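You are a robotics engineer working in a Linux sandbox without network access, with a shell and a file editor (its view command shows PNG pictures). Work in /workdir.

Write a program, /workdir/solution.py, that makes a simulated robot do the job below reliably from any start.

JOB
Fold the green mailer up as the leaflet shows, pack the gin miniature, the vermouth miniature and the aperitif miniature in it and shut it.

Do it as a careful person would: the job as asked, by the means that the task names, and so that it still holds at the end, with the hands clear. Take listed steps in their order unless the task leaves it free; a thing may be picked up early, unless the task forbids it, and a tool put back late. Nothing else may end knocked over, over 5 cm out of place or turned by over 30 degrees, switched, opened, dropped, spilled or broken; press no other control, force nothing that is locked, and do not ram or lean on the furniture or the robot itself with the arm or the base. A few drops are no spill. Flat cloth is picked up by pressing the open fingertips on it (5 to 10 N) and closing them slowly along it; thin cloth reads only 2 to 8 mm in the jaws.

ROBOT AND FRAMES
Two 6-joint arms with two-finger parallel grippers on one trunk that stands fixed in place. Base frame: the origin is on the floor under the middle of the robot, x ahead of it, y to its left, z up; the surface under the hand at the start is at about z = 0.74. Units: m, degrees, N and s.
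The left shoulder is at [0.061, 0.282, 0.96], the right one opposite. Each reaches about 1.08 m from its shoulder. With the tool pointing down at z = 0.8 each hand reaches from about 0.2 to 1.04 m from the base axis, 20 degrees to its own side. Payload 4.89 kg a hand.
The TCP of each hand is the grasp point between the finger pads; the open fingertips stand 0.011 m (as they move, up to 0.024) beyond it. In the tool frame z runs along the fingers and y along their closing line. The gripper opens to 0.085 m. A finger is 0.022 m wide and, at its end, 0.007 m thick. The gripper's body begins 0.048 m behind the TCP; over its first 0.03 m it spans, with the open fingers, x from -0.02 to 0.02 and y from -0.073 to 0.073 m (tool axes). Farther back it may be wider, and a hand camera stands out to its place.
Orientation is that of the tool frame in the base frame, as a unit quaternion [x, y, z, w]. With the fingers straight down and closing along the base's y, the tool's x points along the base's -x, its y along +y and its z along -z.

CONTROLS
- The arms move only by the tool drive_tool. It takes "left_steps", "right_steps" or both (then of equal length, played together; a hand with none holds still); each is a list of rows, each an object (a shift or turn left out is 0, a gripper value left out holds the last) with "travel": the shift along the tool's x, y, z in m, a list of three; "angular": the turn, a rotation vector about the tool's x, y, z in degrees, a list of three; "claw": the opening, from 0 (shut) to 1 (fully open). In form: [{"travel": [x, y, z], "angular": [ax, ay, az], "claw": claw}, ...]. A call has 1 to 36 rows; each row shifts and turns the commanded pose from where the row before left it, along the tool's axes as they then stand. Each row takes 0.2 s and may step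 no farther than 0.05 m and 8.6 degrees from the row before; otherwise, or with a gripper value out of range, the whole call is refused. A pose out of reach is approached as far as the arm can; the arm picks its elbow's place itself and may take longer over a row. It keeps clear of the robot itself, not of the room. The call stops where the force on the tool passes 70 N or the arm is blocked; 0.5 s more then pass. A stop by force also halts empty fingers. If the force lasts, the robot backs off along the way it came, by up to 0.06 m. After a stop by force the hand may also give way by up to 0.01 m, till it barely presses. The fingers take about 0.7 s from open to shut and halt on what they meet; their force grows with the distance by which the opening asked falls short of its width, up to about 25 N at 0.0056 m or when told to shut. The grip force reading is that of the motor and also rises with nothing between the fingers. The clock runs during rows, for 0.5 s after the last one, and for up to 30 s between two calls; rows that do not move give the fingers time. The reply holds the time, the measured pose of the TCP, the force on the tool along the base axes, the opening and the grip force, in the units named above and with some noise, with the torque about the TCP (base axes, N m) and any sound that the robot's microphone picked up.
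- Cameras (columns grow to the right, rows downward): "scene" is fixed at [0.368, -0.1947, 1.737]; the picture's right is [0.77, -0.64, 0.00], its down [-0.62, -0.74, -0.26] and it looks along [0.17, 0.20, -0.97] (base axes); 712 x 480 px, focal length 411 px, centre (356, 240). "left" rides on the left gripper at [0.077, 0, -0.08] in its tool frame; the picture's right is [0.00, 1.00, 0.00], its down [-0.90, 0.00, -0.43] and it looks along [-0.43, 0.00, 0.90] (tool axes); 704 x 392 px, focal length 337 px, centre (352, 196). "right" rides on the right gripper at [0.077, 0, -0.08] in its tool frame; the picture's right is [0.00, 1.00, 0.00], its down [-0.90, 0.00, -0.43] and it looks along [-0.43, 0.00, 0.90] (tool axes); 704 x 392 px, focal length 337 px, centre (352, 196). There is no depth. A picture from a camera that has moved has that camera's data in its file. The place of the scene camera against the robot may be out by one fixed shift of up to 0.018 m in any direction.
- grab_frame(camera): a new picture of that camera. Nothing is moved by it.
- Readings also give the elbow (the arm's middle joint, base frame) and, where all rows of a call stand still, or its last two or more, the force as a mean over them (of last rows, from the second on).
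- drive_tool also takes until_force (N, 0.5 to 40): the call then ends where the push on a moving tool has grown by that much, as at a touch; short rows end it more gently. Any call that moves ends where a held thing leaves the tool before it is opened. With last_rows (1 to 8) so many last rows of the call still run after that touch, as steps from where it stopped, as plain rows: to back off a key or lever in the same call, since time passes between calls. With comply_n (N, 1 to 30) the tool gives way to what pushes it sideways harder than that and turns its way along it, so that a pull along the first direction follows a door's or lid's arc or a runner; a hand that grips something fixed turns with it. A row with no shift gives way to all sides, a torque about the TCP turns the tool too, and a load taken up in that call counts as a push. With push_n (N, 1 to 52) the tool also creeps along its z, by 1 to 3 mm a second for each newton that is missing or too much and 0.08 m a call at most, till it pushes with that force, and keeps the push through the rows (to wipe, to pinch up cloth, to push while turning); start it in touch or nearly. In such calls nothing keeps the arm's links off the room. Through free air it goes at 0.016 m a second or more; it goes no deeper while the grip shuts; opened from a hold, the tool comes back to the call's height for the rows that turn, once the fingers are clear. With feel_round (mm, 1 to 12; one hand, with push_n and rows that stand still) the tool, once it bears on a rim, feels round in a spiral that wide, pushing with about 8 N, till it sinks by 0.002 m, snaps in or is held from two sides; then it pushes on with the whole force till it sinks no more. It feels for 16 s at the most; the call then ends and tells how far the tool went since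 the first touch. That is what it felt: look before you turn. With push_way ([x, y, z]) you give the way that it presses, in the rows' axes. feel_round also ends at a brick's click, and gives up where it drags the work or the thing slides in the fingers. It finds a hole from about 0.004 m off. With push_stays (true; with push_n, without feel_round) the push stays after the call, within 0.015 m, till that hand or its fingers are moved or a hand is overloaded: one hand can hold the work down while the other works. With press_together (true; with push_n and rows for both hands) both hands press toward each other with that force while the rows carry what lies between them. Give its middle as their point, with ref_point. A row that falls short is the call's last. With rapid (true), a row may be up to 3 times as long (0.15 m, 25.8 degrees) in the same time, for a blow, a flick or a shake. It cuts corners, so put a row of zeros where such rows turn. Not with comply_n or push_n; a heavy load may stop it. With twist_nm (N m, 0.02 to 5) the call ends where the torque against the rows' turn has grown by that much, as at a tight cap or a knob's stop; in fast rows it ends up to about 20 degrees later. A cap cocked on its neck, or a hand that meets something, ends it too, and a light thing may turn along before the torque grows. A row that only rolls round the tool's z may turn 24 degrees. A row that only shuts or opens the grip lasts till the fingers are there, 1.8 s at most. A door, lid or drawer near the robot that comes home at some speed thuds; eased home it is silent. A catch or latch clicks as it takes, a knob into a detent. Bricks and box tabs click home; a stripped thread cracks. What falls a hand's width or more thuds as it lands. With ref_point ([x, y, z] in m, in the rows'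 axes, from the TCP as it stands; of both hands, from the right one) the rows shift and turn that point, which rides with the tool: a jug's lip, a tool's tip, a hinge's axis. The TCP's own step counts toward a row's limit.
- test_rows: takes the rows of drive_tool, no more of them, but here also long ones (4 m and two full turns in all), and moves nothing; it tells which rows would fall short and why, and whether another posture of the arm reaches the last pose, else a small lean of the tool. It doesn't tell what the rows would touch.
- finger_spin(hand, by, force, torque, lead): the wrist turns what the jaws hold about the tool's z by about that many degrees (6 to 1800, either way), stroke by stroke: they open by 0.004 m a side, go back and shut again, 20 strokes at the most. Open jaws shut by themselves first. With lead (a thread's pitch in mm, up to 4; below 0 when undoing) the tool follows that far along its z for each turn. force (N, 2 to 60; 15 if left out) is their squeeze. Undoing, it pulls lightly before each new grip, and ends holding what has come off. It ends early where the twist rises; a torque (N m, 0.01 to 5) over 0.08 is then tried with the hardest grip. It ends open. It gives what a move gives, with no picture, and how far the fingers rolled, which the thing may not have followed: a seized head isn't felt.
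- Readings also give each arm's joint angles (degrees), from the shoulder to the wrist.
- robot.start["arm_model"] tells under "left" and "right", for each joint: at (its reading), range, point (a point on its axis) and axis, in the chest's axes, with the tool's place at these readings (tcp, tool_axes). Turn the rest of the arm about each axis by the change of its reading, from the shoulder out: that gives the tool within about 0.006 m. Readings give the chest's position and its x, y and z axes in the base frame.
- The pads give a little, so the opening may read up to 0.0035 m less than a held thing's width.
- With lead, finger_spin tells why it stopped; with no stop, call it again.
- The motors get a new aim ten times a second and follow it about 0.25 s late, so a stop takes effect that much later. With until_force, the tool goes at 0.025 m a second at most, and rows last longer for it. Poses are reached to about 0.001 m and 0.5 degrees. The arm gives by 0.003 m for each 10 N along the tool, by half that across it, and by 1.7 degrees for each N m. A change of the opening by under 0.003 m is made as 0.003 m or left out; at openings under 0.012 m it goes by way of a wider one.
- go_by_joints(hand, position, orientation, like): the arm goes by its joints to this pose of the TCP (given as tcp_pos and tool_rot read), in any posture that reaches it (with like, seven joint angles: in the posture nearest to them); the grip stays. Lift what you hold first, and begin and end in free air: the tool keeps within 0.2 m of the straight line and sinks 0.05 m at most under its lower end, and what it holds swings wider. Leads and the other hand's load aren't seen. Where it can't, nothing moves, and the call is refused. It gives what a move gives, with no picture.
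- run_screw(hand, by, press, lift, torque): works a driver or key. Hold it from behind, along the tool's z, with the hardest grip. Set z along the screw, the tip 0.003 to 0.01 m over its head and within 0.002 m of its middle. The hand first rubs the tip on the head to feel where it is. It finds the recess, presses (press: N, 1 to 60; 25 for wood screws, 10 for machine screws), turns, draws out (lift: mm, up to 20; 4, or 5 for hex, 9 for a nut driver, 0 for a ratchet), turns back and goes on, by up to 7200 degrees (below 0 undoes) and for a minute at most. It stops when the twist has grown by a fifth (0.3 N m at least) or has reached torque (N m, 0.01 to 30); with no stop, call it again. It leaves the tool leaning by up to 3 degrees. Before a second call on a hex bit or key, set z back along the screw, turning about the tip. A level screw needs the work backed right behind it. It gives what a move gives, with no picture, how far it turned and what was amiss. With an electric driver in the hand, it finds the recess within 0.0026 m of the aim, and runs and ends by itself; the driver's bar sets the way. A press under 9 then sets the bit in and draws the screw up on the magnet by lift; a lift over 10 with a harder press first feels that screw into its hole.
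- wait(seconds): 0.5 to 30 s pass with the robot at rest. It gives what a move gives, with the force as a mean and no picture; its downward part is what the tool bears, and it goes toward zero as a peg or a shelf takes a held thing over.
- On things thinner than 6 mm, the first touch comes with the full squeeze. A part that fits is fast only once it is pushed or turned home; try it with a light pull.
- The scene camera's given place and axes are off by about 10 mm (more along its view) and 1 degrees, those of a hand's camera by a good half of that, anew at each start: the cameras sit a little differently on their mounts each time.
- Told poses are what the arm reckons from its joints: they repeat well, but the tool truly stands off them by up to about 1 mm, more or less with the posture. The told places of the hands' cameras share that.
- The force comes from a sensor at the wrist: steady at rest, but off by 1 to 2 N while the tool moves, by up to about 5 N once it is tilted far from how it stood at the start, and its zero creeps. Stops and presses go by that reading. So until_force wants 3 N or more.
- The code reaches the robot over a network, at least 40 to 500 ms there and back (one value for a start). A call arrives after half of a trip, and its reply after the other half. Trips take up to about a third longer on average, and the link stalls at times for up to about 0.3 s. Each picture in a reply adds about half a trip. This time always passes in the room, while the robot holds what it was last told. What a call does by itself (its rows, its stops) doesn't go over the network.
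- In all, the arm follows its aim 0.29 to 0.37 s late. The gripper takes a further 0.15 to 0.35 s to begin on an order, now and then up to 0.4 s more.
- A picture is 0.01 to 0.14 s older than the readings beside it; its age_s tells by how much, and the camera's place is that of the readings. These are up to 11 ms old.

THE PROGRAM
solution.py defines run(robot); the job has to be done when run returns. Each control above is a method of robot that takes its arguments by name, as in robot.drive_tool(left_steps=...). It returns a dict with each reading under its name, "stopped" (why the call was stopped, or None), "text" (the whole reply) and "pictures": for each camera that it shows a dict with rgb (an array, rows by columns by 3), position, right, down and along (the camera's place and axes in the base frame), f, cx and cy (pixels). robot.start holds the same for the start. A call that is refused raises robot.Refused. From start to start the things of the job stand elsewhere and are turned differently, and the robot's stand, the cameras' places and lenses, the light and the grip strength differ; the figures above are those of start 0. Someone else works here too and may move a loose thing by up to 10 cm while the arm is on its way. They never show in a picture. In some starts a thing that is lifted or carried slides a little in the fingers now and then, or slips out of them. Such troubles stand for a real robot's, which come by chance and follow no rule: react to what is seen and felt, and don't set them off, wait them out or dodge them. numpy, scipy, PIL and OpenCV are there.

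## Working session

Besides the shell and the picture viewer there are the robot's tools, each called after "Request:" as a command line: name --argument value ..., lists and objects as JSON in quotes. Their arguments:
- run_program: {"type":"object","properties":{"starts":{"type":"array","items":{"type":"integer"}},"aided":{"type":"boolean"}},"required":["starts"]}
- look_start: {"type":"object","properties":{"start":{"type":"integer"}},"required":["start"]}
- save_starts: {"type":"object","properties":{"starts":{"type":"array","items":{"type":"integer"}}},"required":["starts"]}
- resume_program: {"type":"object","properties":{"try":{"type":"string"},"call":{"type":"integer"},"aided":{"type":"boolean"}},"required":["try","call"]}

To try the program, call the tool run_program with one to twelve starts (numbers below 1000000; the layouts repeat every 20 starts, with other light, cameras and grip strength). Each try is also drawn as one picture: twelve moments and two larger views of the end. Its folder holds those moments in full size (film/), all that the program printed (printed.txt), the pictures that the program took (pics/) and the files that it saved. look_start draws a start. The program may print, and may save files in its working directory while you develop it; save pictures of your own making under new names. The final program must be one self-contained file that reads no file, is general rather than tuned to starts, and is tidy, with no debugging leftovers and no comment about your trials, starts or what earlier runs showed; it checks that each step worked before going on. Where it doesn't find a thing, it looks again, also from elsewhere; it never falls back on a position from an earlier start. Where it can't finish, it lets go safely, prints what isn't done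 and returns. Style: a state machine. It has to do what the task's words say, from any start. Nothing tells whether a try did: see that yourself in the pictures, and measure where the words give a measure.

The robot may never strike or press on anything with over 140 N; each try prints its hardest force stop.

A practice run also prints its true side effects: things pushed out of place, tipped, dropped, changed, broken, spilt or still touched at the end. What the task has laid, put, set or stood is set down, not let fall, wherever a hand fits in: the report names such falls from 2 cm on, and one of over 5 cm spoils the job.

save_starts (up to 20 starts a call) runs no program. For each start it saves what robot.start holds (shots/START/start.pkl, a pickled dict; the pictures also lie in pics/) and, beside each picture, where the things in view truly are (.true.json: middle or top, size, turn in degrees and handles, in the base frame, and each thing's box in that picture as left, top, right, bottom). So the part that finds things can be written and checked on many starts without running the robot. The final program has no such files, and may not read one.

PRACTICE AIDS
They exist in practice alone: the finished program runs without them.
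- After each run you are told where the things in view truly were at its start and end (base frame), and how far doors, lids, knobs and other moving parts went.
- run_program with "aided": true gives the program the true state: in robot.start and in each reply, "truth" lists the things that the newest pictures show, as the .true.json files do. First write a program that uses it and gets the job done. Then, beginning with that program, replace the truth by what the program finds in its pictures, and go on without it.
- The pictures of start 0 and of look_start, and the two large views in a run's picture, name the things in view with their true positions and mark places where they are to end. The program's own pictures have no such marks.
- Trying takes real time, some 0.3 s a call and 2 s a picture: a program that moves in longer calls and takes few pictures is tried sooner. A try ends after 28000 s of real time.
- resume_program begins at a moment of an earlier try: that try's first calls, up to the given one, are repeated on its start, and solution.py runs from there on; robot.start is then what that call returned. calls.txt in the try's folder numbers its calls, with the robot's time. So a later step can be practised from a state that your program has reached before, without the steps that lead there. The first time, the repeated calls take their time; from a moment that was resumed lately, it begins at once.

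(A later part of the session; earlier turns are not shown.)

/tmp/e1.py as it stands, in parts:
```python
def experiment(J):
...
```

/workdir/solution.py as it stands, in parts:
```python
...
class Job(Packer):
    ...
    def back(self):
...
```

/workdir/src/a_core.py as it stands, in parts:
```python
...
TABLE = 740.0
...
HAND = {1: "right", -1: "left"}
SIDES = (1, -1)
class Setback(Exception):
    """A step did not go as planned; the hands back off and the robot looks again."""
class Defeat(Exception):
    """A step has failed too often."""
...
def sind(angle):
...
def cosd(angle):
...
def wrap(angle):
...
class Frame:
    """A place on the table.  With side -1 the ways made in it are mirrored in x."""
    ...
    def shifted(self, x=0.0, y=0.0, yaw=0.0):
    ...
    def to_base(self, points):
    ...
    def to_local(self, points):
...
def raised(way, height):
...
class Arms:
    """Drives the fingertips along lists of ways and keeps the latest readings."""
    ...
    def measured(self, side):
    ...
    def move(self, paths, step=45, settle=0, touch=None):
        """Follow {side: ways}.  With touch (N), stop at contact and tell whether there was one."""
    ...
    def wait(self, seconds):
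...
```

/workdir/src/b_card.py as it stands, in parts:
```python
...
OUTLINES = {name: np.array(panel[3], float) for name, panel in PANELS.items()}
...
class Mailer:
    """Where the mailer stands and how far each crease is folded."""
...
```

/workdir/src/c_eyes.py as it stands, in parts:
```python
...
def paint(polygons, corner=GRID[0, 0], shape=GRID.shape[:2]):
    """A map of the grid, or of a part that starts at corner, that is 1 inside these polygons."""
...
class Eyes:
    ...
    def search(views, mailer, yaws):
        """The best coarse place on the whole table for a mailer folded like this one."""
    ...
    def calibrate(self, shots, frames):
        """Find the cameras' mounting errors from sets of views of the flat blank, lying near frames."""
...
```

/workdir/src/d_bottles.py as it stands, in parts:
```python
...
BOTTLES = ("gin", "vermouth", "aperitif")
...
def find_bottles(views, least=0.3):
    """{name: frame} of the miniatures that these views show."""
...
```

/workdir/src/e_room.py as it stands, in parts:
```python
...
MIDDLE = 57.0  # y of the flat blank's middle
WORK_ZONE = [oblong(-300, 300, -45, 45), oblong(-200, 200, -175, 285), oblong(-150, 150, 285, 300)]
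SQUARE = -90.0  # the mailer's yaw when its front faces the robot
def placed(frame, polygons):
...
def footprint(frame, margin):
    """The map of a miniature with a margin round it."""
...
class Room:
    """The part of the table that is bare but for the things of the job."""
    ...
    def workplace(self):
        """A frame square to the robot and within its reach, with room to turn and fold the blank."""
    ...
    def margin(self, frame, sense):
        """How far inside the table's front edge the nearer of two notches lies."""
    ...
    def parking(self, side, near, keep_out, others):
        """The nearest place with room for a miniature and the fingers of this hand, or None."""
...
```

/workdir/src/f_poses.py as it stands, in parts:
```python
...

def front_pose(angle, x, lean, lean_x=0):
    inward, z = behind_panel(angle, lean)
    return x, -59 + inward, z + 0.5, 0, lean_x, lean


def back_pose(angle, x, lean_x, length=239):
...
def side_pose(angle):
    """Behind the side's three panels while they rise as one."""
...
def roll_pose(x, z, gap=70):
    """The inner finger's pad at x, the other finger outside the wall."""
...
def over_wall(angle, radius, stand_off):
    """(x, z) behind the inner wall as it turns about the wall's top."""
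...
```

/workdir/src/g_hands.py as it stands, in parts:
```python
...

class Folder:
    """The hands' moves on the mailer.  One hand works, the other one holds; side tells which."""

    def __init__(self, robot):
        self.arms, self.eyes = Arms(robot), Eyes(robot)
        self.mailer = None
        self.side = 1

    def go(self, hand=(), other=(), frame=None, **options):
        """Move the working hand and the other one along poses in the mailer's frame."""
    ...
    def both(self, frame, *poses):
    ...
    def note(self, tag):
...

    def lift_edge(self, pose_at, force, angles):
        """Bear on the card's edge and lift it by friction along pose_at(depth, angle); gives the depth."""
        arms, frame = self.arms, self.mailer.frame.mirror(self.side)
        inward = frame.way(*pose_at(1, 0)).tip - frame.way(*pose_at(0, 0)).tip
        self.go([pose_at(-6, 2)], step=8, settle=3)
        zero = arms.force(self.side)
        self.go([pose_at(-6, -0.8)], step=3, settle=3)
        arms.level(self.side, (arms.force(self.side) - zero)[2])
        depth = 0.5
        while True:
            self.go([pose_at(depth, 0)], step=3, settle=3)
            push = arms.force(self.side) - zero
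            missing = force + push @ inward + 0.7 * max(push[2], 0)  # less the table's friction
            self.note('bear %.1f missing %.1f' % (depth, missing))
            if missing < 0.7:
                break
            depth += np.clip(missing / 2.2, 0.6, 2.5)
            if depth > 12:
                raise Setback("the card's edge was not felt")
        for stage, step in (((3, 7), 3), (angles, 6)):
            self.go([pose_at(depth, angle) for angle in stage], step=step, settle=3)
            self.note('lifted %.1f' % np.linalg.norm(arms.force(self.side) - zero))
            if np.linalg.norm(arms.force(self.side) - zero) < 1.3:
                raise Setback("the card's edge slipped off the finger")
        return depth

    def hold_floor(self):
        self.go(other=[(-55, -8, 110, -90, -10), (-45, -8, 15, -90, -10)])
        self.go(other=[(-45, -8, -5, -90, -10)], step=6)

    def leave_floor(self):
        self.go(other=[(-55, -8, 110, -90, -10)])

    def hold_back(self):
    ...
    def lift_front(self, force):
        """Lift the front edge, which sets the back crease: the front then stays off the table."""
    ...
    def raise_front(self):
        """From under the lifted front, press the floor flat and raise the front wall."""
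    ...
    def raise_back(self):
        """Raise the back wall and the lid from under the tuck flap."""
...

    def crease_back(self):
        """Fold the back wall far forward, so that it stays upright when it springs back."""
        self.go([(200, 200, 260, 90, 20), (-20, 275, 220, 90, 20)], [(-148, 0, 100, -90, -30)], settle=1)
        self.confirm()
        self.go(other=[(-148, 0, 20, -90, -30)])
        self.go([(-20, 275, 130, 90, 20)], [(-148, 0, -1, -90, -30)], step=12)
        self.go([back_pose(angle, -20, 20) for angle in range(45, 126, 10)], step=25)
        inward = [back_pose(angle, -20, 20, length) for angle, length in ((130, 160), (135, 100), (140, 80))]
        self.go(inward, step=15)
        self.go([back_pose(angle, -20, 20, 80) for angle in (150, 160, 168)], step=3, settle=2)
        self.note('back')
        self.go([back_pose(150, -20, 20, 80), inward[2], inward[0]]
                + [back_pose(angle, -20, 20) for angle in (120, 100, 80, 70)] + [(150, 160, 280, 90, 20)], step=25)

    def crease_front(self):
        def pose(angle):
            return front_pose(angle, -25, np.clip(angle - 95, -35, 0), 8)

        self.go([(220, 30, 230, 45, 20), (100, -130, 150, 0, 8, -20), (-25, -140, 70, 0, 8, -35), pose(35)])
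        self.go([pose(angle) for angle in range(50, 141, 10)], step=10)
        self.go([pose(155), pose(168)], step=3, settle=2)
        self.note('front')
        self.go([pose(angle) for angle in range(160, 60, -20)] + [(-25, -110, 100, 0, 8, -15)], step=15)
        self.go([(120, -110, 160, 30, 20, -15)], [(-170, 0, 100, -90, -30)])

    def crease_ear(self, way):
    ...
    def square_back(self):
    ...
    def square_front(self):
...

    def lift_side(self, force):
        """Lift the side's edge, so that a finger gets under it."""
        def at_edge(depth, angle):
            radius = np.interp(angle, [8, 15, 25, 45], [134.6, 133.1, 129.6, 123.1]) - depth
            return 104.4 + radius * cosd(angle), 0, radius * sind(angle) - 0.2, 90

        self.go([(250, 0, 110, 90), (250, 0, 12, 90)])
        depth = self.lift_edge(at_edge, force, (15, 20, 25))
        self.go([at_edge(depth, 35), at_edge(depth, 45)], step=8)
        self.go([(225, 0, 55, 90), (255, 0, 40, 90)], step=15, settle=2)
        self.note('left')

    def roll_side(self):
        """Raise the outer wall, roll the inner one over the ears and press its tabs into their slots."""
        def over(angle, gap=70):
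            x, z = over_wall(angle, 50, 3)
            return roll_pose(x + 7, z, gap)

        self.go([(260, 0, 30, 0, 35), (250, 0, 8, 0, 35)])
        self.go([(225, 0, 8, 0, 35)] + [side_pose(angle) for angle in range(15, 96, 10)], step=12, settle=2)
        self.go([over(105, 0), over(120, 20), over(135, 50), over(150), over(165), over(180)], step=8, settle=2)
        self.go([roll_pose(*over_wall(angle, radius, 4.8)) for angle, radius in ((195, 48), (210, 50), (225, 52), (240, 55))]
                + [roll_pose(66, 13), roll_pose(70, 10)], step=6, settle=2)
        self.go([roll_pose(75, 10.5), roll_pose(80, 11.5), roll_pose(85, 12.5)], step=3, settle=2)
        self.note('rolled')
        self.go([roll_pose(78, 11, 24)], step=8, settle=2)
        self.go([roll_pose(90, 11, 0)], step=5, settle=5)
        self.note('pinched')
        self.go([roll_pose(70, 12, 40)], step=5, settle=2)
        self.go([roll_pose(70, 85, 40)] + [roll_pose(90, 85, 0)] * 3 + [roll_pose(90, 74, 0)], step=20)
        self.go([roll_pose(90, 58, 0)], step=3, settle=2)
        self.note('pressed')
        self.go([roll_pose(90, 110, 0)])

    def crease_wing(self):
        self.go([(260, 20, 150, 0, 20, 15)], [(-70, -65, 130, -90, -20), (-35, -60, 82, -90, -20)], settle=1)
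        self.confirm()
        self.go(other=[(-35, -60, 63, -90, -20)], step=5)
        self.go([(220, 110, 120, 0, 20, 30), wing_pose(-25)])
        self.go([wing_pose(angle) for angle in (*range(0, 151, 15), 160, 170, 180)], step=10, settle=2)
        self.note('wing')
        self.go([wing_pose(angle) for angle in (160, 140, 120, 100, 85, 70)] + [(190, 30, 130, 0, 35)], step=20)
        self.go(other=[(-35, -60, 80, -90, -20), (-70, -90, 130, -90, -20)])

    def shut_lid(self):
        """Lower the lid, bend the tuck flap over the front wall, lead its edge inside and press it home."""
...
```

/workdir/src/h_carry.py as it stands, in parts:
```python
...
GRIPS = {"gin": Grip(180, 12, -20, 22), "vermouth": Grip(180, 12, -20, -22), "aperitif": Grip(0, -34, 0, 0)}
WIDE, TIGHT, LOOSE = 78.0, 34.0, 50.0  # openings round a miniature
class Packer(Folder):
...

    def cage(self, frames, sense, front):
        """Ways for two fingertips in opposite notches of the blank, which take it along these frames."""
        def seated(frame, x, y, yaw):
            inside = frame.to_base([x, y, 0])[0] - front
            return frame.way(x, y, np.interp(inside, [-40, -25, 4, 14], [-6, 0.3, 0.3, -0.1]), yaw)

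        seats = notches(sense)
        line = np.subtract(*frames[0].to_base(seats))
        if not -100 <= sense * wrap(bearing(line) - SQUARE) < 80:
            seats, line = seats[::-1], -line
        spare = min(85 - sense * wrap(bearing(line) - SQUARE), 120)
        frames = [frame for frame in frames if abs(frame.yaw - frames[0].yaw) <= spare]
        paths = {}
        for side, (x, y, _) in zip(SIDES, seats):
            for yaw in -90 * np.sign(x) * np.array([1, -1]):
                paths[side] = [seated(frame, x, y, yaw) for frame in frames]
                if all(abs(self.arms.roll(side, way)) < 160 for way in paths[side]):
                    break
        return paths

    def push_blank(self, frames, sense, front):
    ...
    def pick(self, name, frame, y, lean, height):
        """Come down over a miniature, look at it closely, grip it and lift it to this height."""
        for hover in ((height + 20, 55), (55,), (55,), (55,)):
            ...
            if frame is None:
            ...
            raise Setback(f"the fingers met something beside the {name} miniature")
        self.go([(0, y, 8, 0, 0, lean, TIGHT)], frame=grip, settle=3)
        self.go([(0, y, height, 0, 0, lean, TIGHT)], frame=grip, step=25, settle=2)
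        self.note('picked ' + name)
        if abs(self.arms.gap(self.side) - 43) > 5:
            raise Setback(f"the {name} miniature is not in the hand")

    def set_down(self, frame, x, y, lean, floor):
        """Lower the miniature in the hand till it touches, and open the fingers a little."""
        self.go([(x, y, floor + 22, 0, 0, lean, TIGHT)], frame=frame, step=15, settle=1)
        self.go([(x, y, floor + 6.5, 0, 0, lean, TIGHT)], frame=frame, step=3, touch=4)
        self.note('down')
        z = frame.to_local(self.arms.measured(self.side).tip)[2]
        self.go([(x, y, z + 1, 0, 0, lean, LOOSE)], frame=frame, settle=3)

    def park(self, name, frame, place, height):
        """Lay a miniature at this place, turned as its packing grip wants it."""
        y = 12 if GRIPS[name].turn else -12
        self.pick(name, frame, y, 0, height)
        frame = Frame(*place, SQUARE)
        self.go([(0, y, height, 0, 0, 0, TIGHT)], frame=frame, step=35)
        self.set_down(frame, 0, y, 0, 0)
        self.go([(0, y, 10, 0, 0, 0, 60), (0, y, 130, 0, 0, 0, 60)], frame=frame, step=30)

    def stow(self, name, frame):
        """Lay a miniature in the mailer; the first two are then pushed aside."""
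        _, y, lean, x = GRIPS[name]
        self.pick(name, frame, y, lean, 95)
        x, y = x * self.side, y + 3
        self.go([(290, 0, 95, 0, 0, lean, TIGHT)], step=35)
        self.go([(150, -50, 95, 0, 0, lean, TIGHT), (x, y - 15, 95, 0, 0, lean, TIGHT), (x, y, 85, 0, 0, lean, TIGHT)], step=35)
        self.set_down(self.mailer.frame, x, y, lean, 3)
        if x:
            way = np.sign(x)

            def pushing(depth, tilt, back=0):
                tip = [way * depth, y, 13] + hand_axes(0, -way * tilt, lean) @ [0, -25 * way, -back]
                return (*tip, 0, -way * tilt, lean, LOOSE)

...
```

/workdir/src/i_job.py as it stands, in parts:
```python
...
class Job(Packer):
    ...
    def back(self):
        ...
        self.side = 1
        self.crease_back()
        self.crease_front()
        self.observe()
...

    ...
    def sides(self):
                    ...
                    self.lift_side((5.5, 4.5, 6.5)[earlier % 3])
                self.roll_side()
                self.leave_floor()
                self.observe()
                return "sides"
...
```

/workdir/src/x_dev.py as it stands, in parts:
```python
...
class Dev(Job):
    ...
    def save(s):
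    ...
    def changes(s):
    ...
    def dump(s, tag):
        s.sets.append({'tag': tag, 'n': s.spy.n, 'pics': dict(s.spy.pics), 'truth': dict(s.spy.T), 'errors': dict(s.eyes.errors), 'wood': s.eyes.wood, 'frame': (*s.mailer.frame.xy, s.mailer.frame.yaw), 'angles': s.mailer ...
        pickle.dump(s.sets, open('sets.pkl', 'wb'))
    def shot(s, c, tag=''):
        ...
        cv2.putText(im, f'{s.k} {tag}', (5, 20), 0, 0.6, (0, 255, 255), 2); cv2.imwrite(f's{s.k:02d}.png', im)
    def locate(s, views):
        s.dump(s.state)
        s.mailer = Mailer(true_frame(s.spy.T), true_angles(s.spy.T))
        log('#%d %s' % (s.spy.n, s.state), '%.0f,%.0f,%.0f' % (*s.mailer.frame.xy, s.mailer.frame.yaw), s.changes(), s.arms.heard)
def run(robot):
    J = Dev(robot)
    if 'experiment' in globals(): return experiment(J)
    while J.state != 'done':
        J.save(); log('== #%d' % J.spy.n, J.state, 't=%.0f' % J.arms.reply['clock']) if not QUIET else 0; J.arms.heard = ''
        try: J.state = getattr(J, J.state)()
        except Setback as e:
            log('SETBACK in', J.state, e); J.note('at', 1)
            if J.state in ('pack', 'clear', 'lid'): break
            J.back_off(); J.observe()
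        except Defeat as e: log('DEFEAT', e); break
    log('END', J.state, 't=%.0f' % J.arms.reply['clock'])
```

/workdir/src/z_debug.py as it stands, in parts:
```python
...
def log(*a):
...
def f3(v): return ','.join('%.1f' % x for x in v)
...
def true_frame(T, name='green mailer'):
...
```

```bash
cd /workdir; dev/L
```

```text
60      82.2,-1.3,10.5 F -0.8,-0.2,0.9 w44 F87.8 B86.1 O90 T99 I56 0.0,0.0,1.0 H -1.1,1.7,14.8 
64      82.1,-1.2,8.1 F -1.0,0.1,1.5 w35 F87.8 B86.1 O90 T99 I60 0.0,0.0,1.0 H -1.2,1.9,14.8 
68      81.5,-0.7,7.3 F 0.1,-0.9,1.4 w29 F87.8 B86.1 O90 T92 I70 0.0,0.0,1.0 H 3.2,-4.5,11.8 
72      83.7,-0.5,7.7 F -2.4,-1.2,0.6 w24 F87.8 B86.0 O89 T83 I84 0.0,0.0,1.0 H 2.5,-3.9,11.9 
76      85.2,-0.7,8.4 F -2.7,-0.7,-0.8 w20 F87.8 B86.0 O89 T76 I94 -1.0,0.0,1.0 H 2.3,-4.0,12.0 
80      87.9,-0.6,9.7 F 0.5,-0.1,-1.1 w16 F87.7 B87.6 O90 T80 I99 -1.0,0.0,1.0 H 0.8,0.5,12.9 heard: click, click
84      89.6,-0.1,10.7 F -0.6,-0.1,-1.6 w12 F87.8 B87.6 O90 T80 I99 -1.0,0.0,1.0 H 1.1,0.6,12.9 
pinch   89.4,-0.3,11.1 F -2.6,-1.7,-1.2 w9 F87.8 B87.7 O90 T82 I99 -1.0,0.0,1.0 H 0.5,0.2,13.0 
open    89.7,-0.3,10.8 F 0.2,-0.5,-0.6 w40 F87.8 B87.8 O90 T82 I98 -1.0,0.0,1.0 H 1.2,0.4,12.9 
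out     89.9,-0.6,85.6 F 0.5,-0.6,-1.4 w40 F87.9 B87.8 O90 T82 I98 -1.0,0.0,1.0 H 1.2,0.2,12.5 
press   89.5,-0.4,69.4 F -0.0,-1.3,7.0 w0 F87.9 B87.8 O90 T82 I98 -1.0,0.0,1.0 H 1.1,0.3,12.6 
press   89.0,-0.4,69.1 F 0.1,-2.8,14.7 w0 F87.9 B87.9 O90 T83 I96 -1.0,0.0,1.0 H 1.7,0.0,12.4 
off     89.7,-0.5,110.1 F 0.1,-0.6,-1.0 w0 F88.0 B88.0 O90 T83 I96 -1.0,0.0,1.0 H 0.7,0.2,13.1 
#290 sides 595,4,-90 rBE=90 rFE=90 rI=96 rO=90 rT=83 
lifted  254.3,0.2,39.2 F 0.0,-0.6,-0.1 w0 F88.1 B88.0 O2 T16 I3 -0.0,0.0,1.0 H -4.4,-2.3,19.5 
238     81.7,-0.6,19.7 F -1.2,0.7,1.7 w55 F88.2 B88.1 O90 T99 I46 -0.0,1.0,1.0 H -3.3,-1.9,19.2 
60      81.4,-1.3,9.2 F -0.4,0.2,1.5 w44 F88.2 B88.1 O90 T99 I56 -0.0,1.0,1.0 H -1.9,0.7,10.7 
64      80.7,-0.3,6.5 F -1.2,-0.8,0.3 w36 F88.2 B88.1 O90 T99 I60 -0.0,1.0,1.0 H -2.0,1.0,11.0 
68      80.9,-0.3,6.3 F -0.0,0.2,-0.5 w30 F88.2 B88.1 O90 T92 I70 -0.0,1.0,1.0 H -1.9,0.9,10.8 
72      83.5,-0.6,7.7 F -0.3,-1.8,0.3 w25 F88.2 B88.1 O89 T85 I81 -0.0,0.0,1.0 H -2.0,1.0,11.0 
76      85.7,-0.2,8.4 F -3.4,-1.2,0.2 w20 F88.2 B88.1 O89 T78 I92 1.0,1.0,1.0 H -2.3,1.2,13.7 
80      88.0,0.1,10.2 F 0.1,0.1,-0.8 w16 F88.2 B88.1 O90 T71 I103 1.0,1.0,1.0 H -2.2,0.9,13.4 
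84      89.2,0.0,10.4 F -3.8,-0.0,-0.4 w13 F88.2 B88.1 O90 T70 I107 1.0,1.0,1.0 H -2.0,1.1,13.5 
pinch   90.7,0.3,10.7 F 2.7,-0.4,-0.4 w9 F88.2 B88.2 O90 T71 I109 1.0,1.0,1.0 H -1.7,0.0,13.5 
open    90.6,0.1,11.2 F 0.1,0.0,-0.4 w40 F88.2 B88.2 O90 T77 I102 1.0,1.0,1.0 H -1.9,0.4,13.5 
out     90.2,-0.6,85.1 F 0.3,-0.4,-0.7 w40 F88.2 B88.2 O90 T78 I102 1.0,1.0,1.0 H -2.0,0.2,13.3 
press   90.1,-0.2,69.5 F 0.3,-1.1,6.0 w0 F89.2 B88.2 O90 T81 I99 1.0,1.0,1.0 H -1.5,0.2,13.3 heard: click, click
press   89.3,-0.1,69.2 F 0.1,-2.6,14.4 w0 F89.2 B88.2 O90 T82 I97 -0.0,1.0,1.0 H -1.0,0.3,12.8 
off     90.5,-0.1,110.9 F -0.2,-0.1,-0.7 w0 F89.3 B89.2 O90 T82 I97 -0.0,1.0,1.0 H -1.8,-0.1,13.3 
#341 sides 596,4,-90 lBE=90 lFE=90 lI=97 lO=90 lT=82 
341
```

```bash
cd /workdir; python3 - <<'E'
s=open('src/g_hands.py').read()
a=s.index("    def lift_side(self, force):"); b=s.index("    def crease_wing(self):")
s=s[:a]+'''    def lift_side(self, force):
        """Lift the side's edge a little, take it again further up the finger and bend the side up."""
        def at_edge(depth, angle, below=0):
            radius = np.interp(angle, [8, 15, 25, 45], [134.6, 133.1, 129.6, 123.1]) - depth
            return 104.4 + radius * cosd(angle), 0, radius * sind(angle) - 0.2 - below, 90

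        self.go([(250, 0, 110, 90), (250, 0, 12, 90)])
        depth = self.lift_edge(at_edge, force, (10, 13))
        self.arms.wait(2)
        self.note('first')
        self.go([at_edge(depth - 1, 7), at_edge(depth - 3, 4), at_edge(depth - 7, 3), at_edge(depth - 7, 0.5)], step=5, settle=2)
        self.note('let go')
        self.go([at_edge(depth, 0.5)] + [at_edge(depth, angle, 4) for angle in (4, 8, 15, 20, 25, 35, 45)], step=6)
        self.note('second')
        self.go([(225, 0, 55, 90), (255, 0, 40, 90), (255, 0, 110, 90)], step=15)
        self.note('left')

    def roll_side(self):
        """Raise the outer wall, roll the inner one over the ears and pinch its tabs into their slots."""
        def over(angle, gap=70):
            x, z = over_wall(angle, 50, 3)
            return roll_pose(x + 7, z, gap)

        self.go([(260, 0, 110, 0, 35), (260, 0, 30, 0, 35), (250, 0, 7, 0, 35)])
        self.go([(225, 0, 7, 0, 35)] + [side_pose(angle) for angle in range(15, 96, 10)], step=12, settle=2)
        self.go([over(105, 0), over(120, 20), over(135, 50), over(150), over(165), over(180)], step=8)
        self.go([roll_pose(*over_wall(angle, radius, 4.8), gap)
                 for angle, radius, gap in ((195, 48, 70), (210, 50, 70), (225, 54, 65), (238, 58, 55))], step=6, settle=2)
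        self.note('rolled')
        self.go([roll_pose(60, 10, 44)], [floor_pose(-1.5)], step=4, settle=2)
        for pad in ((64, 7, 35), (68, 7, 28), (72, 8, 24), (76, 9, 20), (80, 10, 16), (84, 11, 12), (90, 11, 0)):
            self.go([roll_pose(*pad)], step=4, settle=3)
        self.arms.wait(2)
        self.note('pinched')
        self.go([roll_pose(70, 11, 40), roll_pose(55, 11, 70)], step=5, settle=2)
        self.go([roll_pose(55, 90, 70)], step=15)

    def press_side(self):
        self.go([roll_pose(88, 90, 0), roll_pose(88, 74, 0)], step=20, settle=1)
        self.go([roll_pose(88, 58, 0)], step=3, settle=1)
        self.arms.wait(4)
        self.note('pressed')
        self.go([roll_pose(88, 110, 0)])

'''+s[b:]
s=s.replace('''        self.go(other=[(-55, -8, 110, -90, -10), (-45, -8, 15, -90, -10)])
        self.go(other=[(-45, -8, -5, -90, -10)], step=6)''','''        self.go(other=[floor_pose(110), floor_pose(15)])
        self.go(other=[floor_pose(-5)], step=6)''').replace("self.go(other=[(-55, -8, 110, -90, -10)])","self.go(other=[floor_pose(110)])")
s=s.replace('''        self.go([back_pose(angle, -20, 20, 80) for angle in (150, 160, 168)], step=3, settle=2)
        self.note('back')
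        self.go([back_pose(150, -20, 20, 80), inward[2], inward[0]]''','''        self.go([back_pose(angle, -20, 20, 80) for angle in (146, far)], step=3)
        self.arms.wait(SETTING_TIME)
        self.note('back')
        self.go([inward[2], inward[0]]''').replace("def crease_back(self):","def crease_back(self, far):").replace("def crease_front(self):","def crease_front(self, far):")
s=s.replace('''        self.go([pose(155), pose(168)], step=3, settle=2)
        self.note('front')
        self.go([pose(angle) for angle in range(160, 60, -20)]''','''        self.go([pose(146), pose(far)], step=3)
        self.arms.wait(SETTING_TIME)
        self.note('front')
        self.go([pose(angle) for angle in range(140, 60, -20)]''')
s=s.replace('''class Folder:''','''SETTING_TIME = 10  # s that a crease is held, so that the card takes a set


class Folder:''')
open('src/g_hands.py','w').write(s)
s=open('src/f_poses.py').read()
s=s.replace('''def front_pose(''','''def floor_pose(z):
    """The holding hand over the floor."""
    return -45 - max(z - 15, 0) / 10, -8, z, -90, -10


def front_pose(''')
open('src/f_poses.py','w').write(s)
s=open('src/i_job.py').read()
s=s.replace("self.crease_back()","self.crease_back(153)").replace("self.crease_front()","self.crease_front(154)").replace("                self.roll_side()\n","                self.roll_side()\n                self.press_side()\n")
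open('src/i_job.py','w').write(s)
E
dev/mk 063_start0 341
```

```text
(no output)
```

Request:
resume_program --try "063_start0" --call 341 --aided true

```text
start 0: the program ran to its end; ended at 932 s after 104 calls; force stops 0; side effects: none; picture: runs/064_start0/film.png
truly, at the start (base frame, m): green mailer middle [0.614, -0.12, 0.742], turned -14.0 degrees; gin miniature middle [0.52, 0.189, 0.75], turned -7.0 degrees; green mailer inside top [0.615, -0.116, 0.743], turned -14.0 degrees; vermouth miniature middle [0.805, 0.244, 0.75], turned -55.0 degrees; aperitif miniature middle [0.56, -0.345, 0.75], turned 149.0 degrees; green mailer tuck flap middle [0.679, 0.14, 0.742], turned to 0.0 degrees (shut 90.0, open 0.0); green mailer front wall middle [0.592, -0.208, 0.742], turned to -0.0 degrees (shut 90.0, open 0.0); green mailer right front ear middle [0.705, -0.235, 0.742], turned to -0.0 degrees (shut 90.0, open 0.0); copper tray middle [0.645, 0.495, 0.751], turned -90.0 degrees; green mailer left front ear middle [0.48, -0.179, 0.742], turned to -0.0 degrees (shut 90.0, open 0.0); green mailer lid middle [0.658, 0.056, 0.742], turned to 0.0 degrees (shut 90.0, open 0.0); green mailer left lid wing middle [0.555, 0.082, 0.742], turned to 0.0 degrees (shut 90.0, open 0.0); green mailer right outer wall middle [0.737, -0.15, 0.742], turned to -0.0 degrees (shut 90.0, open 0.0); green mailer right lid wing middle [0.761, 0.031, 0.742], turned to -0.0 degrees (shut 90.0, open 0.0); green mailer right wall top middle [0.771, -0.159, 0.742], turned to -0.0 degrees (shut 90.0, open 0.0); green mailer left outer wall middle [0.492, -0.089, 0.742], turned to -0.1 degrees (shut 90.0, open 0.0)
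truly, at the end (base frame, m): green mailer right wall top middle [0.591, -0.085, 0.807], turned to 83.7 degrees (shut 90.0, open 0.0); green mailer left wall top middle [0.592, 0.095, 0.807], turned to 82.2 degrees (shut 90.0, open 0.0); green mailer right outer wall middle [0.591, -0.089, 0.774], turned to 89.6 degrees (shut 90.0, open 0.0); green mailer left outer wall middle [0.592, 0.098, 0.774], turned to 89.6 degrees (shut 90.0, open 0.0); green mailer right lid wing middle [0.592, -0.077, 0.78], turned to 89.6 degrees (shut 90.0, open 0.0); green mailer right inner wall middle [0.591, -0.081, 0.775], turned to 95.6 degrees (shut 90.0, open 0.0); green mailer left lid wing middle [0.593, 0.087, 0.78], turned to 90.1 degrees (shut 90.0, open 0.0); green mailer left inner wall middle [0.592, 0.091, 0.775], turned to 97.1 degrees (shut 90.0, open 0.0); green mailer lid middle [0.592, 0.005, 0.804], turned to 91.5 degrees (shut 90.0, open 0.0); green mailer front wall middle [0.532, 0.005, 0.774], turned to 89.6 degrees (shut 90.0, open 0.0); green mailer tuck flap middle [0.535, 0.005, 0.773], turned to 88.1 degrees (shut 90.0, open 0.0); green mailer back wall middle [0.65, 0.005, 0.774], turned to 90.8 degrees (shut 90.0, open 0.0); copper tray middle [0.645, 0.495, 0.751], turned -90.0 degrees
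truly, parts that move: green mailer tuck flap turns from 90 (shut) to 0 (open) degrees: 0 at the start, 0 to 108.5 on the way, 88.1 at the end; green mailer front wall turns from 90 (shut) to 0 (open) degrees: -0 at the start, -0 to 91.2 on the way, 89.6 at the end; green mailer right front ear turns from 90 (shut) to 0 (open) degrees: -0 at the start, -0 to 89.8 on the way, 89.5 at the end; green mailer left front ear turns from 90 (shut) to 0 (open) degrees: -0 at the start, -0 to 90 on the way, 89.5 at the end; green mailer lid turns from 90 (shut) to 0 (open) degrees: 0 at the start, -3.8 to 91.5 on the way, 91.5 at the end; green mailer left lid wing turns from 90 (shut) to 0 (open) degrees: 0 at the start, 0 to 171.9 on the way, 90.1 at the end; green mailer right outer wall turns from 90 (shut) to 0 (open) degrees: -0 at the start, -0 to 90.2 on the way, 89.6 at the end; green mailer right lid wing turns from 90 (shut) to 0 (open) degrees: -0 at the start, -0 to 170.6 on the way, 89.6 at the end
```

```bash
cd /workdir; dev/L
```

```text
== #342 pack t=719
  #349 picked gin l 303.4,105.9,95.3 F 0.6,-1.0,-2.2 w44 | r -290.3,-19.6,199.3 F -0.3,-0.4,-0.3  
  #353 down l -21.5,14.7,11.4 F 0.2,0.1,2.4 w44 | r -290.4,-19.6,199.4 F 0.1,-0.3,-0.4  
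  #357 stowed l 0.5,4.6,115.5 F 0.1,0.0,-0.2 w50 | r -290.3,-19.5,199.3 F 0.1,0.0,-0.6  
#362 pack 596,4,-90  
== #362 pack t=752
  #369 picked vermouth l 293.9,250.3,95.1 F 0.2,-0.3,-0.8 w44 | r -289.9,-19.7,199.2 F -0.8,-0.2,-0.6  
  #373 down l 22.2,13.7,10.9 F 0.1,0.5,1.7 w44 | r -289.9,-19.8,199.2 F -0.3,-0.2,-0.4  
  #377 stowed l 0.1,3.0,114.9 F -0.1,0.5,-0.2 w50 | r -289.9,-19.7,199.2 F -0.3,-0.4,-0.8  
#382 pack 596,4,-90  
== #382 pack t=789
  #389 picked aperitif r 360.1,-70.0,94.2 F 0.4,-0.7,-2.1 w44 | l -289.8,-21.4,199.6 F 0.2,-0.4,0.3  
  #393 down r -0.0,-31.9,9.8 F 0.3,-0.7,-0.3 w44 | l -290.1,-21.4,199.6 F 0.2,-0.7,0.4  
  #395 stowed r -0.6,-30.4,114.3 F 1.2,-0.0,-1.0 w50 | l -290.0,-21.4,199.6 F 0.6,-0.6,0.3  
#400 pack 596,4,-90  
== #400 pack t=821
== #400 wings t=821
  #404 wing r 43.7,48.5,107.7 F 1.1,-1.3,-2.4 | l -35.2,-59.3,69.1 F 0.2,-0.3,15.7 F=91 L=-4 rW=171 
#410 wings 593,5,-90 L=-0 rW=90 
== #410 wings t=847
  #414 wing l 44.7,49.2,107.7 F 0.6,-2.2,1.6 | r -34.9,-58.9,69.1 F -1.6,-1.9,14.5 L=-4 lW=172 
#420 wings 593,5,-89 L=-1 lW=90 
== #420 wings t=874
== #420 lid t=874
  #423 45 r -15.4,-65.2,56.2 F -0.6,-0.7,-2.0 | l -19.5,-39.4,174.9 F 1.1,1.2,0.4 L=43 T=3 
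  #425 down r 249.7,59.8,99.2 F 1.1,-0.6,-0.3 | l -19.6,-110.2,74.4 F 1.8,0.6,1.8 B=91 L=86 
  #427 bent r -17.7,65.6,29.8 F 1.1,-0.2,0.4 | l -20.1,-106.7,42.4 F 0.9,-1.9,7.2 T=43 
  #435 edge in r -17.6,66.3,30.2 F 1.4,2.9,0.5 | l -19.9,-64.0,65.8 F -0.9,-2.8,9.6 L=48 T=104 
  #437 20 r 39.5,-19.5,99.3 F -0.1,0.7,3.1 | l -19.8,-64.6,65.6 F -0.5,-4.0,9.3 B=90 L=70 T=108 
  #440 pressed r 39.5,-25.8,68.9 F 0.5,-1.4,3.2 | l -149.8,-121.2,129.3 F 0.2,-0.4,1.3 L=92 T=88 
#445 lid 591,5,-90  
== #445 lid t=932
END done t=932
```

View /workdir/runs/064_start0/film.png

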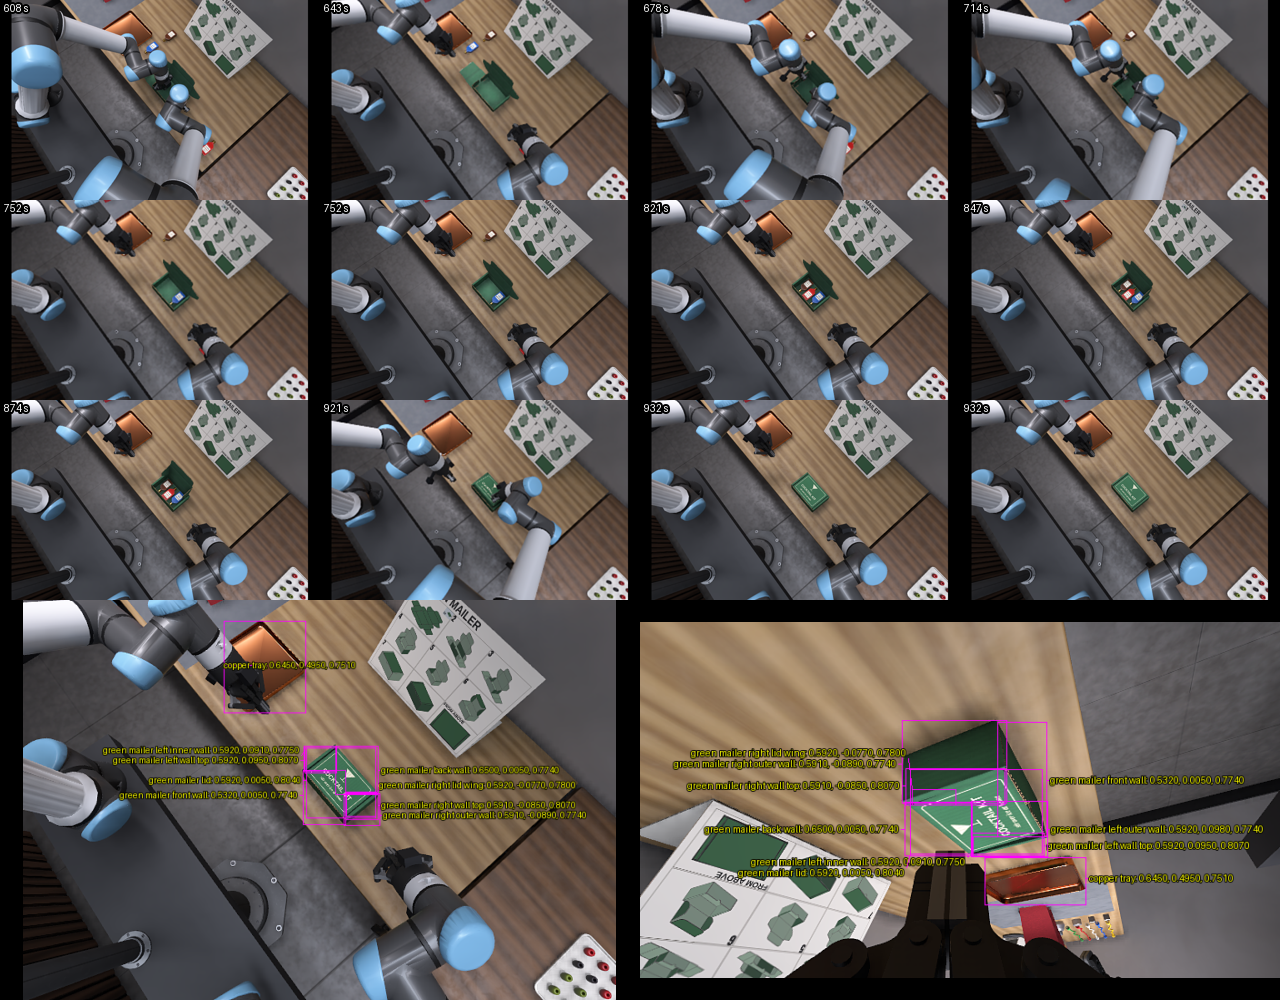

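```bash
cd /workdir
cat > src/i_job.py <<'E'


# ---------------------------------------------------------------- the job

STAGES = {"place": "laying the blank square", "walls": "raising the front and back walls",
          "upright": "standing the walls upright", "ears": "folding the ears in", "square": "squaring the walls",
          "sides": "rolling the sides in", "pack": "packing the miniatures", "wings": "folding the wings in",
          "lid": "shutting the lid"}
VANTAGES = ((220, -60, 210, 60, 30, -12), (190, 0, 260, 120, 10), (200, -190, 300, 15, 20, -10))
EARS = [(ear, side) for side in SIDES for ear in ("back ear", "front ear")]


def side_angles(side, *angles):
    return {(name, side): angle for name, angle in zip(("outer", "top", "inner"), angles)}


class Job(Packer):
    """The state machine: each state is a method that names the next one.

    A stage that finds its work undone makes one move and goes to "look", which leads back to it by way of "clear".
    """

    def __init__(self, robot):
        super().__init__(robot)
        self.stage = "place"
        self.room = self.goal = None
        self.outcomes = [{}]  # the angles that the last move may have left
        self.bottles, self.packed = {}, {}
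        self.attempts = Counter()

    def step(self, state):
        if state in STAGES:
            self.stage = state
        try:
            return getattr(self, state)()
        except Setback as setback:
            print(f"Setback while {STAGES[self.stage]}: {setback}")
            return "recover"

    def attempt(self, task, limit, *outcomes):
        """Count a go at this task and note what may come of it; gives the number of earlier goes."""
        self.attempts[task] += 1
        if self.attempts[task] > limit:
            raise Defeat(f"could not {task}")
        self.outcomes = [*outcomes, {}]
        return self.attempts[task] - 1

    def recover(self):
        self.attempt("get over its setbacks", 25, *self.outcomes[:-1])
        self.let_go()
        return "look" if self.room else "survey"

    def survey(self):
        self.both(Frame(620, 0, SQUARE), (380, -40, 330, 90, 12))
        shots, flat = [self.eyes.look()], Mailer(Frame(600, 0, 0))
        frames = [self.eyes.search(shots[0][:1], flat, range(-180, 180, 4)).frame]
        x, y = frames[0].shifted(0, MIDDLE).xy
        for frame, pose in ((Frame(max(x, 540), y, SQUARE), (200, -190, 300, 15, 20, -10)),
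                            (Frame(x, y, SQUARE), (190, 0, 220, 120, 10))):
            self.both(frame, pose)
            shots.append(self.eyes.look())
            frames.append(self.eyes.search(shots[-1], flat, frames[0].yaw + np.arange(-12, 13, 4)).frame)
        self.mailer, share = self.eyes.calibrate(shots, frames)
        self.bottles = find_bottles(sum(shots, []))
        self.room = Room([views[0] for views in shots], self.mailer, self.bottles)
        self.goal = self.room.workplace()
        return "clear"

    def look(self):
        self.both(Frame(max(self.mailer.frame.xy[0], 500), self.mailer.frame.xy[1], SQUARE), VANTAGES[0])
        views = self.eyes.look()
        self.locate(views)
        self.bottles.update(find_bottles(views, 0.65))
        for name in self.packed:
            self.bottles.pop(name, None)
        return "clear"

    def locate(self, views):
        pass

    def handy(self, name, frame):
        """Whether the packing grip has room: the camera leans neither over the mailer nor far back."""
        grip = frame.shifted(yaw=GRIPS[name].turn)
        x, y, _ = self.goal.to_local(grip.to_base([0, -130, 0]))
        return abs(x) > 200 and y < 260 and 390 < np.linalg.norm(frame.xy - [60, -420 * np.sign(x)]) < 880

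    def clear(self):
        """Move a miniature that lies in the way, or where it could not be taken for packing."""
        if self.stage == "place":
            route = self.room.route(self.mailer.frame, self.goal)
            swept = paint([part for frame in route for part in placed(frame, OUTLINES.values())])
            keep_out = cv2.dilate(swept, np.ones((7, 7))) | paint(placed(self.goal, WORK_ZONE))
            in_use = keep_out
        else:
            keep_out = paint(placed(self.mailer.frame, WORK_ZONE))
            in_use = cv2.erode(keep_out, np.ones((13, 13)))
        for name, frame in self.bottles.items():
            if (footprint(frame, 0) & in_use).any() or not self.handy(name, frame):
                self.attempt(f"move the {name} miniature out of the way", 4)
                others = [other for key, other in self.bottles.items() if key != name]
                own = 1 if frame.xy[1] < self.goal.xy[1] else -1
                for self.side in (own, -own):
                    place = self.room.parking(self.side, frame.xy, keep_out, others)
                    if place:
                        break
                self.go(other=[(-330, 0, 250, -90, -10)], frame=self.goal)
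                self.park(name, frame, place, 45)
                self.bottles[name] = Frame(*place, SQUARE + GRIPS[name].turn)
                return "look"
        return self.stage

    def place(self):
        x, y, _ = self.goal.to_local(self.mailer.frame.origin)
        need = wrap(self.goal.yaw - self.mailer.frame.yaw)
        if abs(x) < 18 and -7 < y < 9 and abs(need) < 4:
            return "walls"
        self.attempt("lay the blank square", 12)
        sense = 1 if need > 0 else -1
        route = self.room.route(self.mailer.frame, self.goal.shifted(0, -np.clip(y, -3, 3), 1.5 * sense))
        if self.room.margin(route[0], sense) < min(20, self.room.margin(route[0], -sense)):
            route, sense = [frame for frame in route if frame.yaw == route[0].yaw], -sense
        self.push_blank(route, sense, self.room.front)
        return "look"

    def walls(self):
        if min(self.mailer["front"], self.mailer["back"]) > 25:
            return "upright"
        earlier = self.attempt("raise the front and back walls", 8, {"front": 45, "back": 38})
        self.side = SIDES[earlier // 2 % 2]
        self.hold_back()
        if self.mailer["back"] < 6:
            self.lift_front((7, 5.5, 8)[earlier % 3])
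        self.raise_front()
        self.raise_back()
        return "look"

    def upright(self):
        low = [wall for wall in ("back", "front") if self.mailer[wall] < 83]
        if not low:
            return "ears"
        earlier = self.attempt("stand the walls upright", 4, {"front": 87, "back": 87, **dict.fromkeys(EARS, -12)})
        self.side = 1
        self.hold_side()
        if "back" in low:
            self.crease_back(153 + 3 * earlier)
        if "front" in low:
            self.crease_front(154 + 3 * earlier)
        self.leave_side()
        return "look"

    def ears(self):
        for self.side in SIDES:
            open_ears = [ear for ear in EARS if ear[1] == self.side and self.mailer[ear] < 65]
            if open_ears:
                self.attempt(f"fold the {HAND[self.side]} ears in", 4, {"front": 80, "back": 80, **dict.fromkeys(open_ears, 85)})
                self.hold_floor()
                for ear, _ in open_ears:
                    self.crease_ear(1 if ear == "back ear" else -1)
                self.leave_floor()
                return "look"
        return "square"

    def square(self):
        if min(self.mailer["front"], self.mailer["back"]) > 84 and self.attempts["square the walls"]:
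            return "sides"
        self.attempt("square the walls", 3, {"front": 88, "back": 88})
        self.side = 1
        self.hold_floor()
        self.square_back()
        self.square_front()
        self.leave_floor()
        return "look"

    def sides(self):
        for self.side in SIDES:
            outer, top, inner = (self.mailer[crease] for crease in side_angles(self.side, 0, 0, 0))
            if abs(outer - 90) < 8 and top + inner > 165:
                continue
            if 65 * sind(outer) + 70 * sind(outer + top) < 16:
                earlier = self.attempt(f"lift the {HAND[self.side]} side", 8, side_angles(self.side, 3, 16, 3))
                self.hold_floor()
                self.lift_side((5.5, 4.5, 6.5)[earlier % 3])
            else:
                self.attempt(f"roll the {HAND[self.side]} side in", 4,
                             side_angles(self.side, 90, 85, 95), side_angles(self.side, 45, 45, 60))
                self.hold_floor()
                self.roll_side()
                self.press_side()
            self.leave_floor()
            return "look"
        return "pack"

    def pack(self):
        for name in BOTTLES:
            if name not in self.packed:
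                self.attempt(f"pack the {name} miniature", 4)
                frame = self.bottles[name]
                self.side = 1 if frame.xy[1] < self.goal.xy[1] else -1
                self.go([(290, -20, 170, 0, 10)], [(-290, -20, 200, -45, -15)])
                self.stow(name, frame)
                self.packed[name] = True
                return "look"
        return "wings"

    def wings(self):
        for self.side in SIDES:
            if self.mailer["wing", self.side] < 86:
                self.attempt(f"fold the {HAND[self.side]} wing in", 4, {("wing", self.side): 90})
                self.crease_wing()
                return "look"
        return "lid"

    def lid(self):
        if self.mailer["lid"] > 84 and self.mailer["tuck"] > 75:
            return "done"
        self.attempt("shut the lid", 1, {"lid": 91, "tuck": 88}, {"lid": 50, "tuck": 50})
        self.side = 1
        self.shut_lid()
        return "look"
E
python3 - <<'E'
s=open('src/g_hands.py').read()
old=s[s.index("    def crease_back(self, far):"):s.index("        self.go([back_pose(angle, -20, 20) for angle in range(45")]
s=s.replace(old,'''    def hold_side(self):
        self.go([(200, 0, 260, 90, 20)], [(-148, 0, 100, -90, -30)], settle=1)
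        self.confirm()
        self.go(other=[(-148, 0, 20, -90, -30)])
        self.go(other=[(-148, 0, -1, -90, -30)], step=12)

    def leave_side(self):
        self.go(other=[(-170, 0, 100, -90, -30)])

    def crease_back(self, far):
        """Fold the back wall far forward, so that it stays upright when it springs back."""
        first = int(max(45, self.mailer["back"] - 15))
        _, y, z, *stance = back_pose(first, -20, 20)
        self.go([(200, y + 20, 260, *stance), (-20, y + 40, 260, *stance), (-20, y + 40, z, *stance)], step=30)
''').replace("for angle in range(45, 126, 10)], step=25)","for angle in range(first, 126, 10)], step=25)")
s=s.replace("self.go([(120, -110, 160, 30, 20, -15)], [(-170, 0, 100, -90, -30)])","self.go([(120, -110, 160, 30, 20, -15)])")
s=s.replace('''        self.go(other=[floor_pose(110), floor_pose(15)])
''','''        self.go(other=[floor_pose(110)], settle=1)
        self.confirm()
        self.go(other=[floor_pose(15)])
''')
s=s.replace('''    def lift_edge(self''','''    def let_go(self):
        """Open the fingers if they are on card, and draw first the working hand and then the other back and up."""
        for side in (self.side, -self.side):
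            way = self.arms.aim[side]
            if 3 < self.arms.gap(side) < 55:
                way = way._replace(gap=55.0)
                self.arms.move({side: [way]}, settle=4)
            way = way._replace(tip=way.tip - way.axes[:, 2] * np.clip(TABLE + 130 - way.tip[2], 0, 70))
            self.arms.move({side: [way, raised(way, max(TABLE + 150 - way.tip[2], 0))]}, step=15)

    def lift_edge(self''')
open('src/g_hands.py','w').write(s)

s=open('src/h_carry.py').read()
s=s.replace('''        self.go([(0, y, 8, 0, 0, lean, TIGHT)], frame=grip, settle=3)
''','''        self.go([(0, y, 8, 0, 0, lean, TIGHT)], frame=grip, settle=3)
        self.arms.laden = True
        self.source = (grip, 0, y, lean, 0)
''')
old=s[s.index("    def set_down("):s.index("    def park(")]
s=s.replace(old,'''    def set_down(self, frame, x, y, lean, floor):
        """Lower the miniature in the hand till it touches, and open the fingers a little."""
        self.note('carried')
        for step, z, force in ((6, 20, 6), (3, 6.5, 4), (3, 6.5, 7)):
            self.go([(x, y, floor + z, 0, 0, lean, TIGHT)], frame=frame, step=step, touch=force)
            height = frame.to_local(self.arms.measured(self.side).tip)[2] - floor
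            if height < 12:
                break
            if height > 40:
                raise Setback("the miniature met something on its way down")
        self.note('down')
        if height > 22:
            raise Setback("the miniature did not reach the ground")
        self.arms.laden = False
        self.go([(x, y, floor + height + 1, 0, 0, lean, LOOSE)], frame=frame, settle=3)

    def let_go(self):
        """Lay a miniature that is still in the hand back where it was taken, and withdraw the hands."""
        if self.arms.laden and abs(self.arms.gap(self.side) - 43) < 5:
            frame, x, y, lean, _ = self.source
            way = self.arms.aim[self.side]
            height = 95 if np.linalg.norm(way.tip[:2] - frame.xy) > 60 else way.tip[2] - TABLE
            self.arms.move({self.side: [raised(way, TABLE + height - way.tip[2])]}, step=15)
            if abs(self.mailer.frame.to_local(way.tip)[0]) < 150:
                self.go([(150, -50, height, 0, 0, lean, TIGHT), (290, 0, height, 0, 0, lean, TIGHT)], step=35)
            self.go([(x, y, height, 0, 0, lean, TIGHT)], frame=frame, step=35)
            self.set_down(*self.source)
        self.arms.laden = False
        super().let_go()

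''')
s=s.replace('''    def cage(self''','''    def __init__(self, robot):
        super().__init__(robot)
        self.source = None  # where the miniature in the hand was taken

    def cage(self''')
open('src/h_carry.py','w').write(s)

s=open('src/x_dev.py').read()
a=s.index("def run(robot):")
s=s[:a]+'''def run(robot):
    global print
    print = log
    J = Dev(robot)
    if 'experiment' in globals(): return experiment(J)
    try:
        while J.state != 'done':
            J.save()
            if J.state == 'recover': J.note('at', 1)
            if J.state in STAGES or J.state == 'clear': J.arms.heard = ''
            J.state = J.step(J.state)
    except Defeat as e: log('DEFEAT', e)
    log('END', J.state, 't=%.0f' % J.arms.reply['clock'], dict(J.attempts) if J.state != 'done' else {k: v for k, v in J.attempts.items() if v > 1})
'''
s=s.replace("s.dump(s.state)","s.dump(s.stage)").replace("log('#%d %s' % (s.spy.n, s.state), '%.0f,%.0f,%.0f' % (*s.mailer.frame.xy, s.mailer.frame.yaw), s.changes(), s.arms.heard)","log('#%d %s' % (s.spy.n, s.stage), '%.0f,%.0f,%.0f' % (*s.mailer.frame.xy, s.mailer.frame.yaw), s.changes(), s.arms.heard, s.inbox() if s.stage == 'pack' else '')")
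s=s.replace("'angles': s.mailer.angles})","'angles': s.mailer.angles, 'outcomes': s.outcomes, 'packed': list(s.packed)})")
s=s.replace("    def locate(s, views):","""    def inbox(s):
        out = []
        for n in BOTTLES:
            t = s.spy.T.get(n + ' miniature')
            if t:
                p = s.mailer.frame.to_local(1000 * np.array(t['centre']))
                if abs(p[0]) < 120 and abs(p[1]) < 90: out.append('%s %.0f,%.0f,%.0f/%.0f' % (n[0], *p, wrap(t['yaw'] - s.mailer.frame.yaw)))
        return ' '.join(out)
    def confirm(s):
        s.eyes.look(); s.dump('confirm')
        F = true_frame(s.spy.T)
        if np.linalg.norm(F.xy - s.mailer.frame.xy) > 4: raise Setback('MAILER MOVED by %s' % f3(F.xy - s.mailer.frame.xy))
    def locate(s, views):""")
s=s.replace("""        pickle.dump(s.sets, open('sets.pkl', 'wb'))""","""        pickle.dump(s.sets.pop(), open('sets.pkl', 'ab'))""")
open('src/x_dev.py','w').write(s)
E
cat > dev/LL <<'E'
#!/bin/bash
# compact logs of the last batch
n=$(ls /workdir/runs | tail -1 | cut -c1-3); n=${1:-$n}
for d in /workdir/runs/${n}_*; do echo "== $(basename $d)"; grep -v '^  #' $d/log.txt | cut -c1-${2:-150}; done
E
chmod +x dev/LL; dev/mk; df -h /workdir | tail -1
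```

```text
/dev/vda        252G  2.9G   79G   4% /
```

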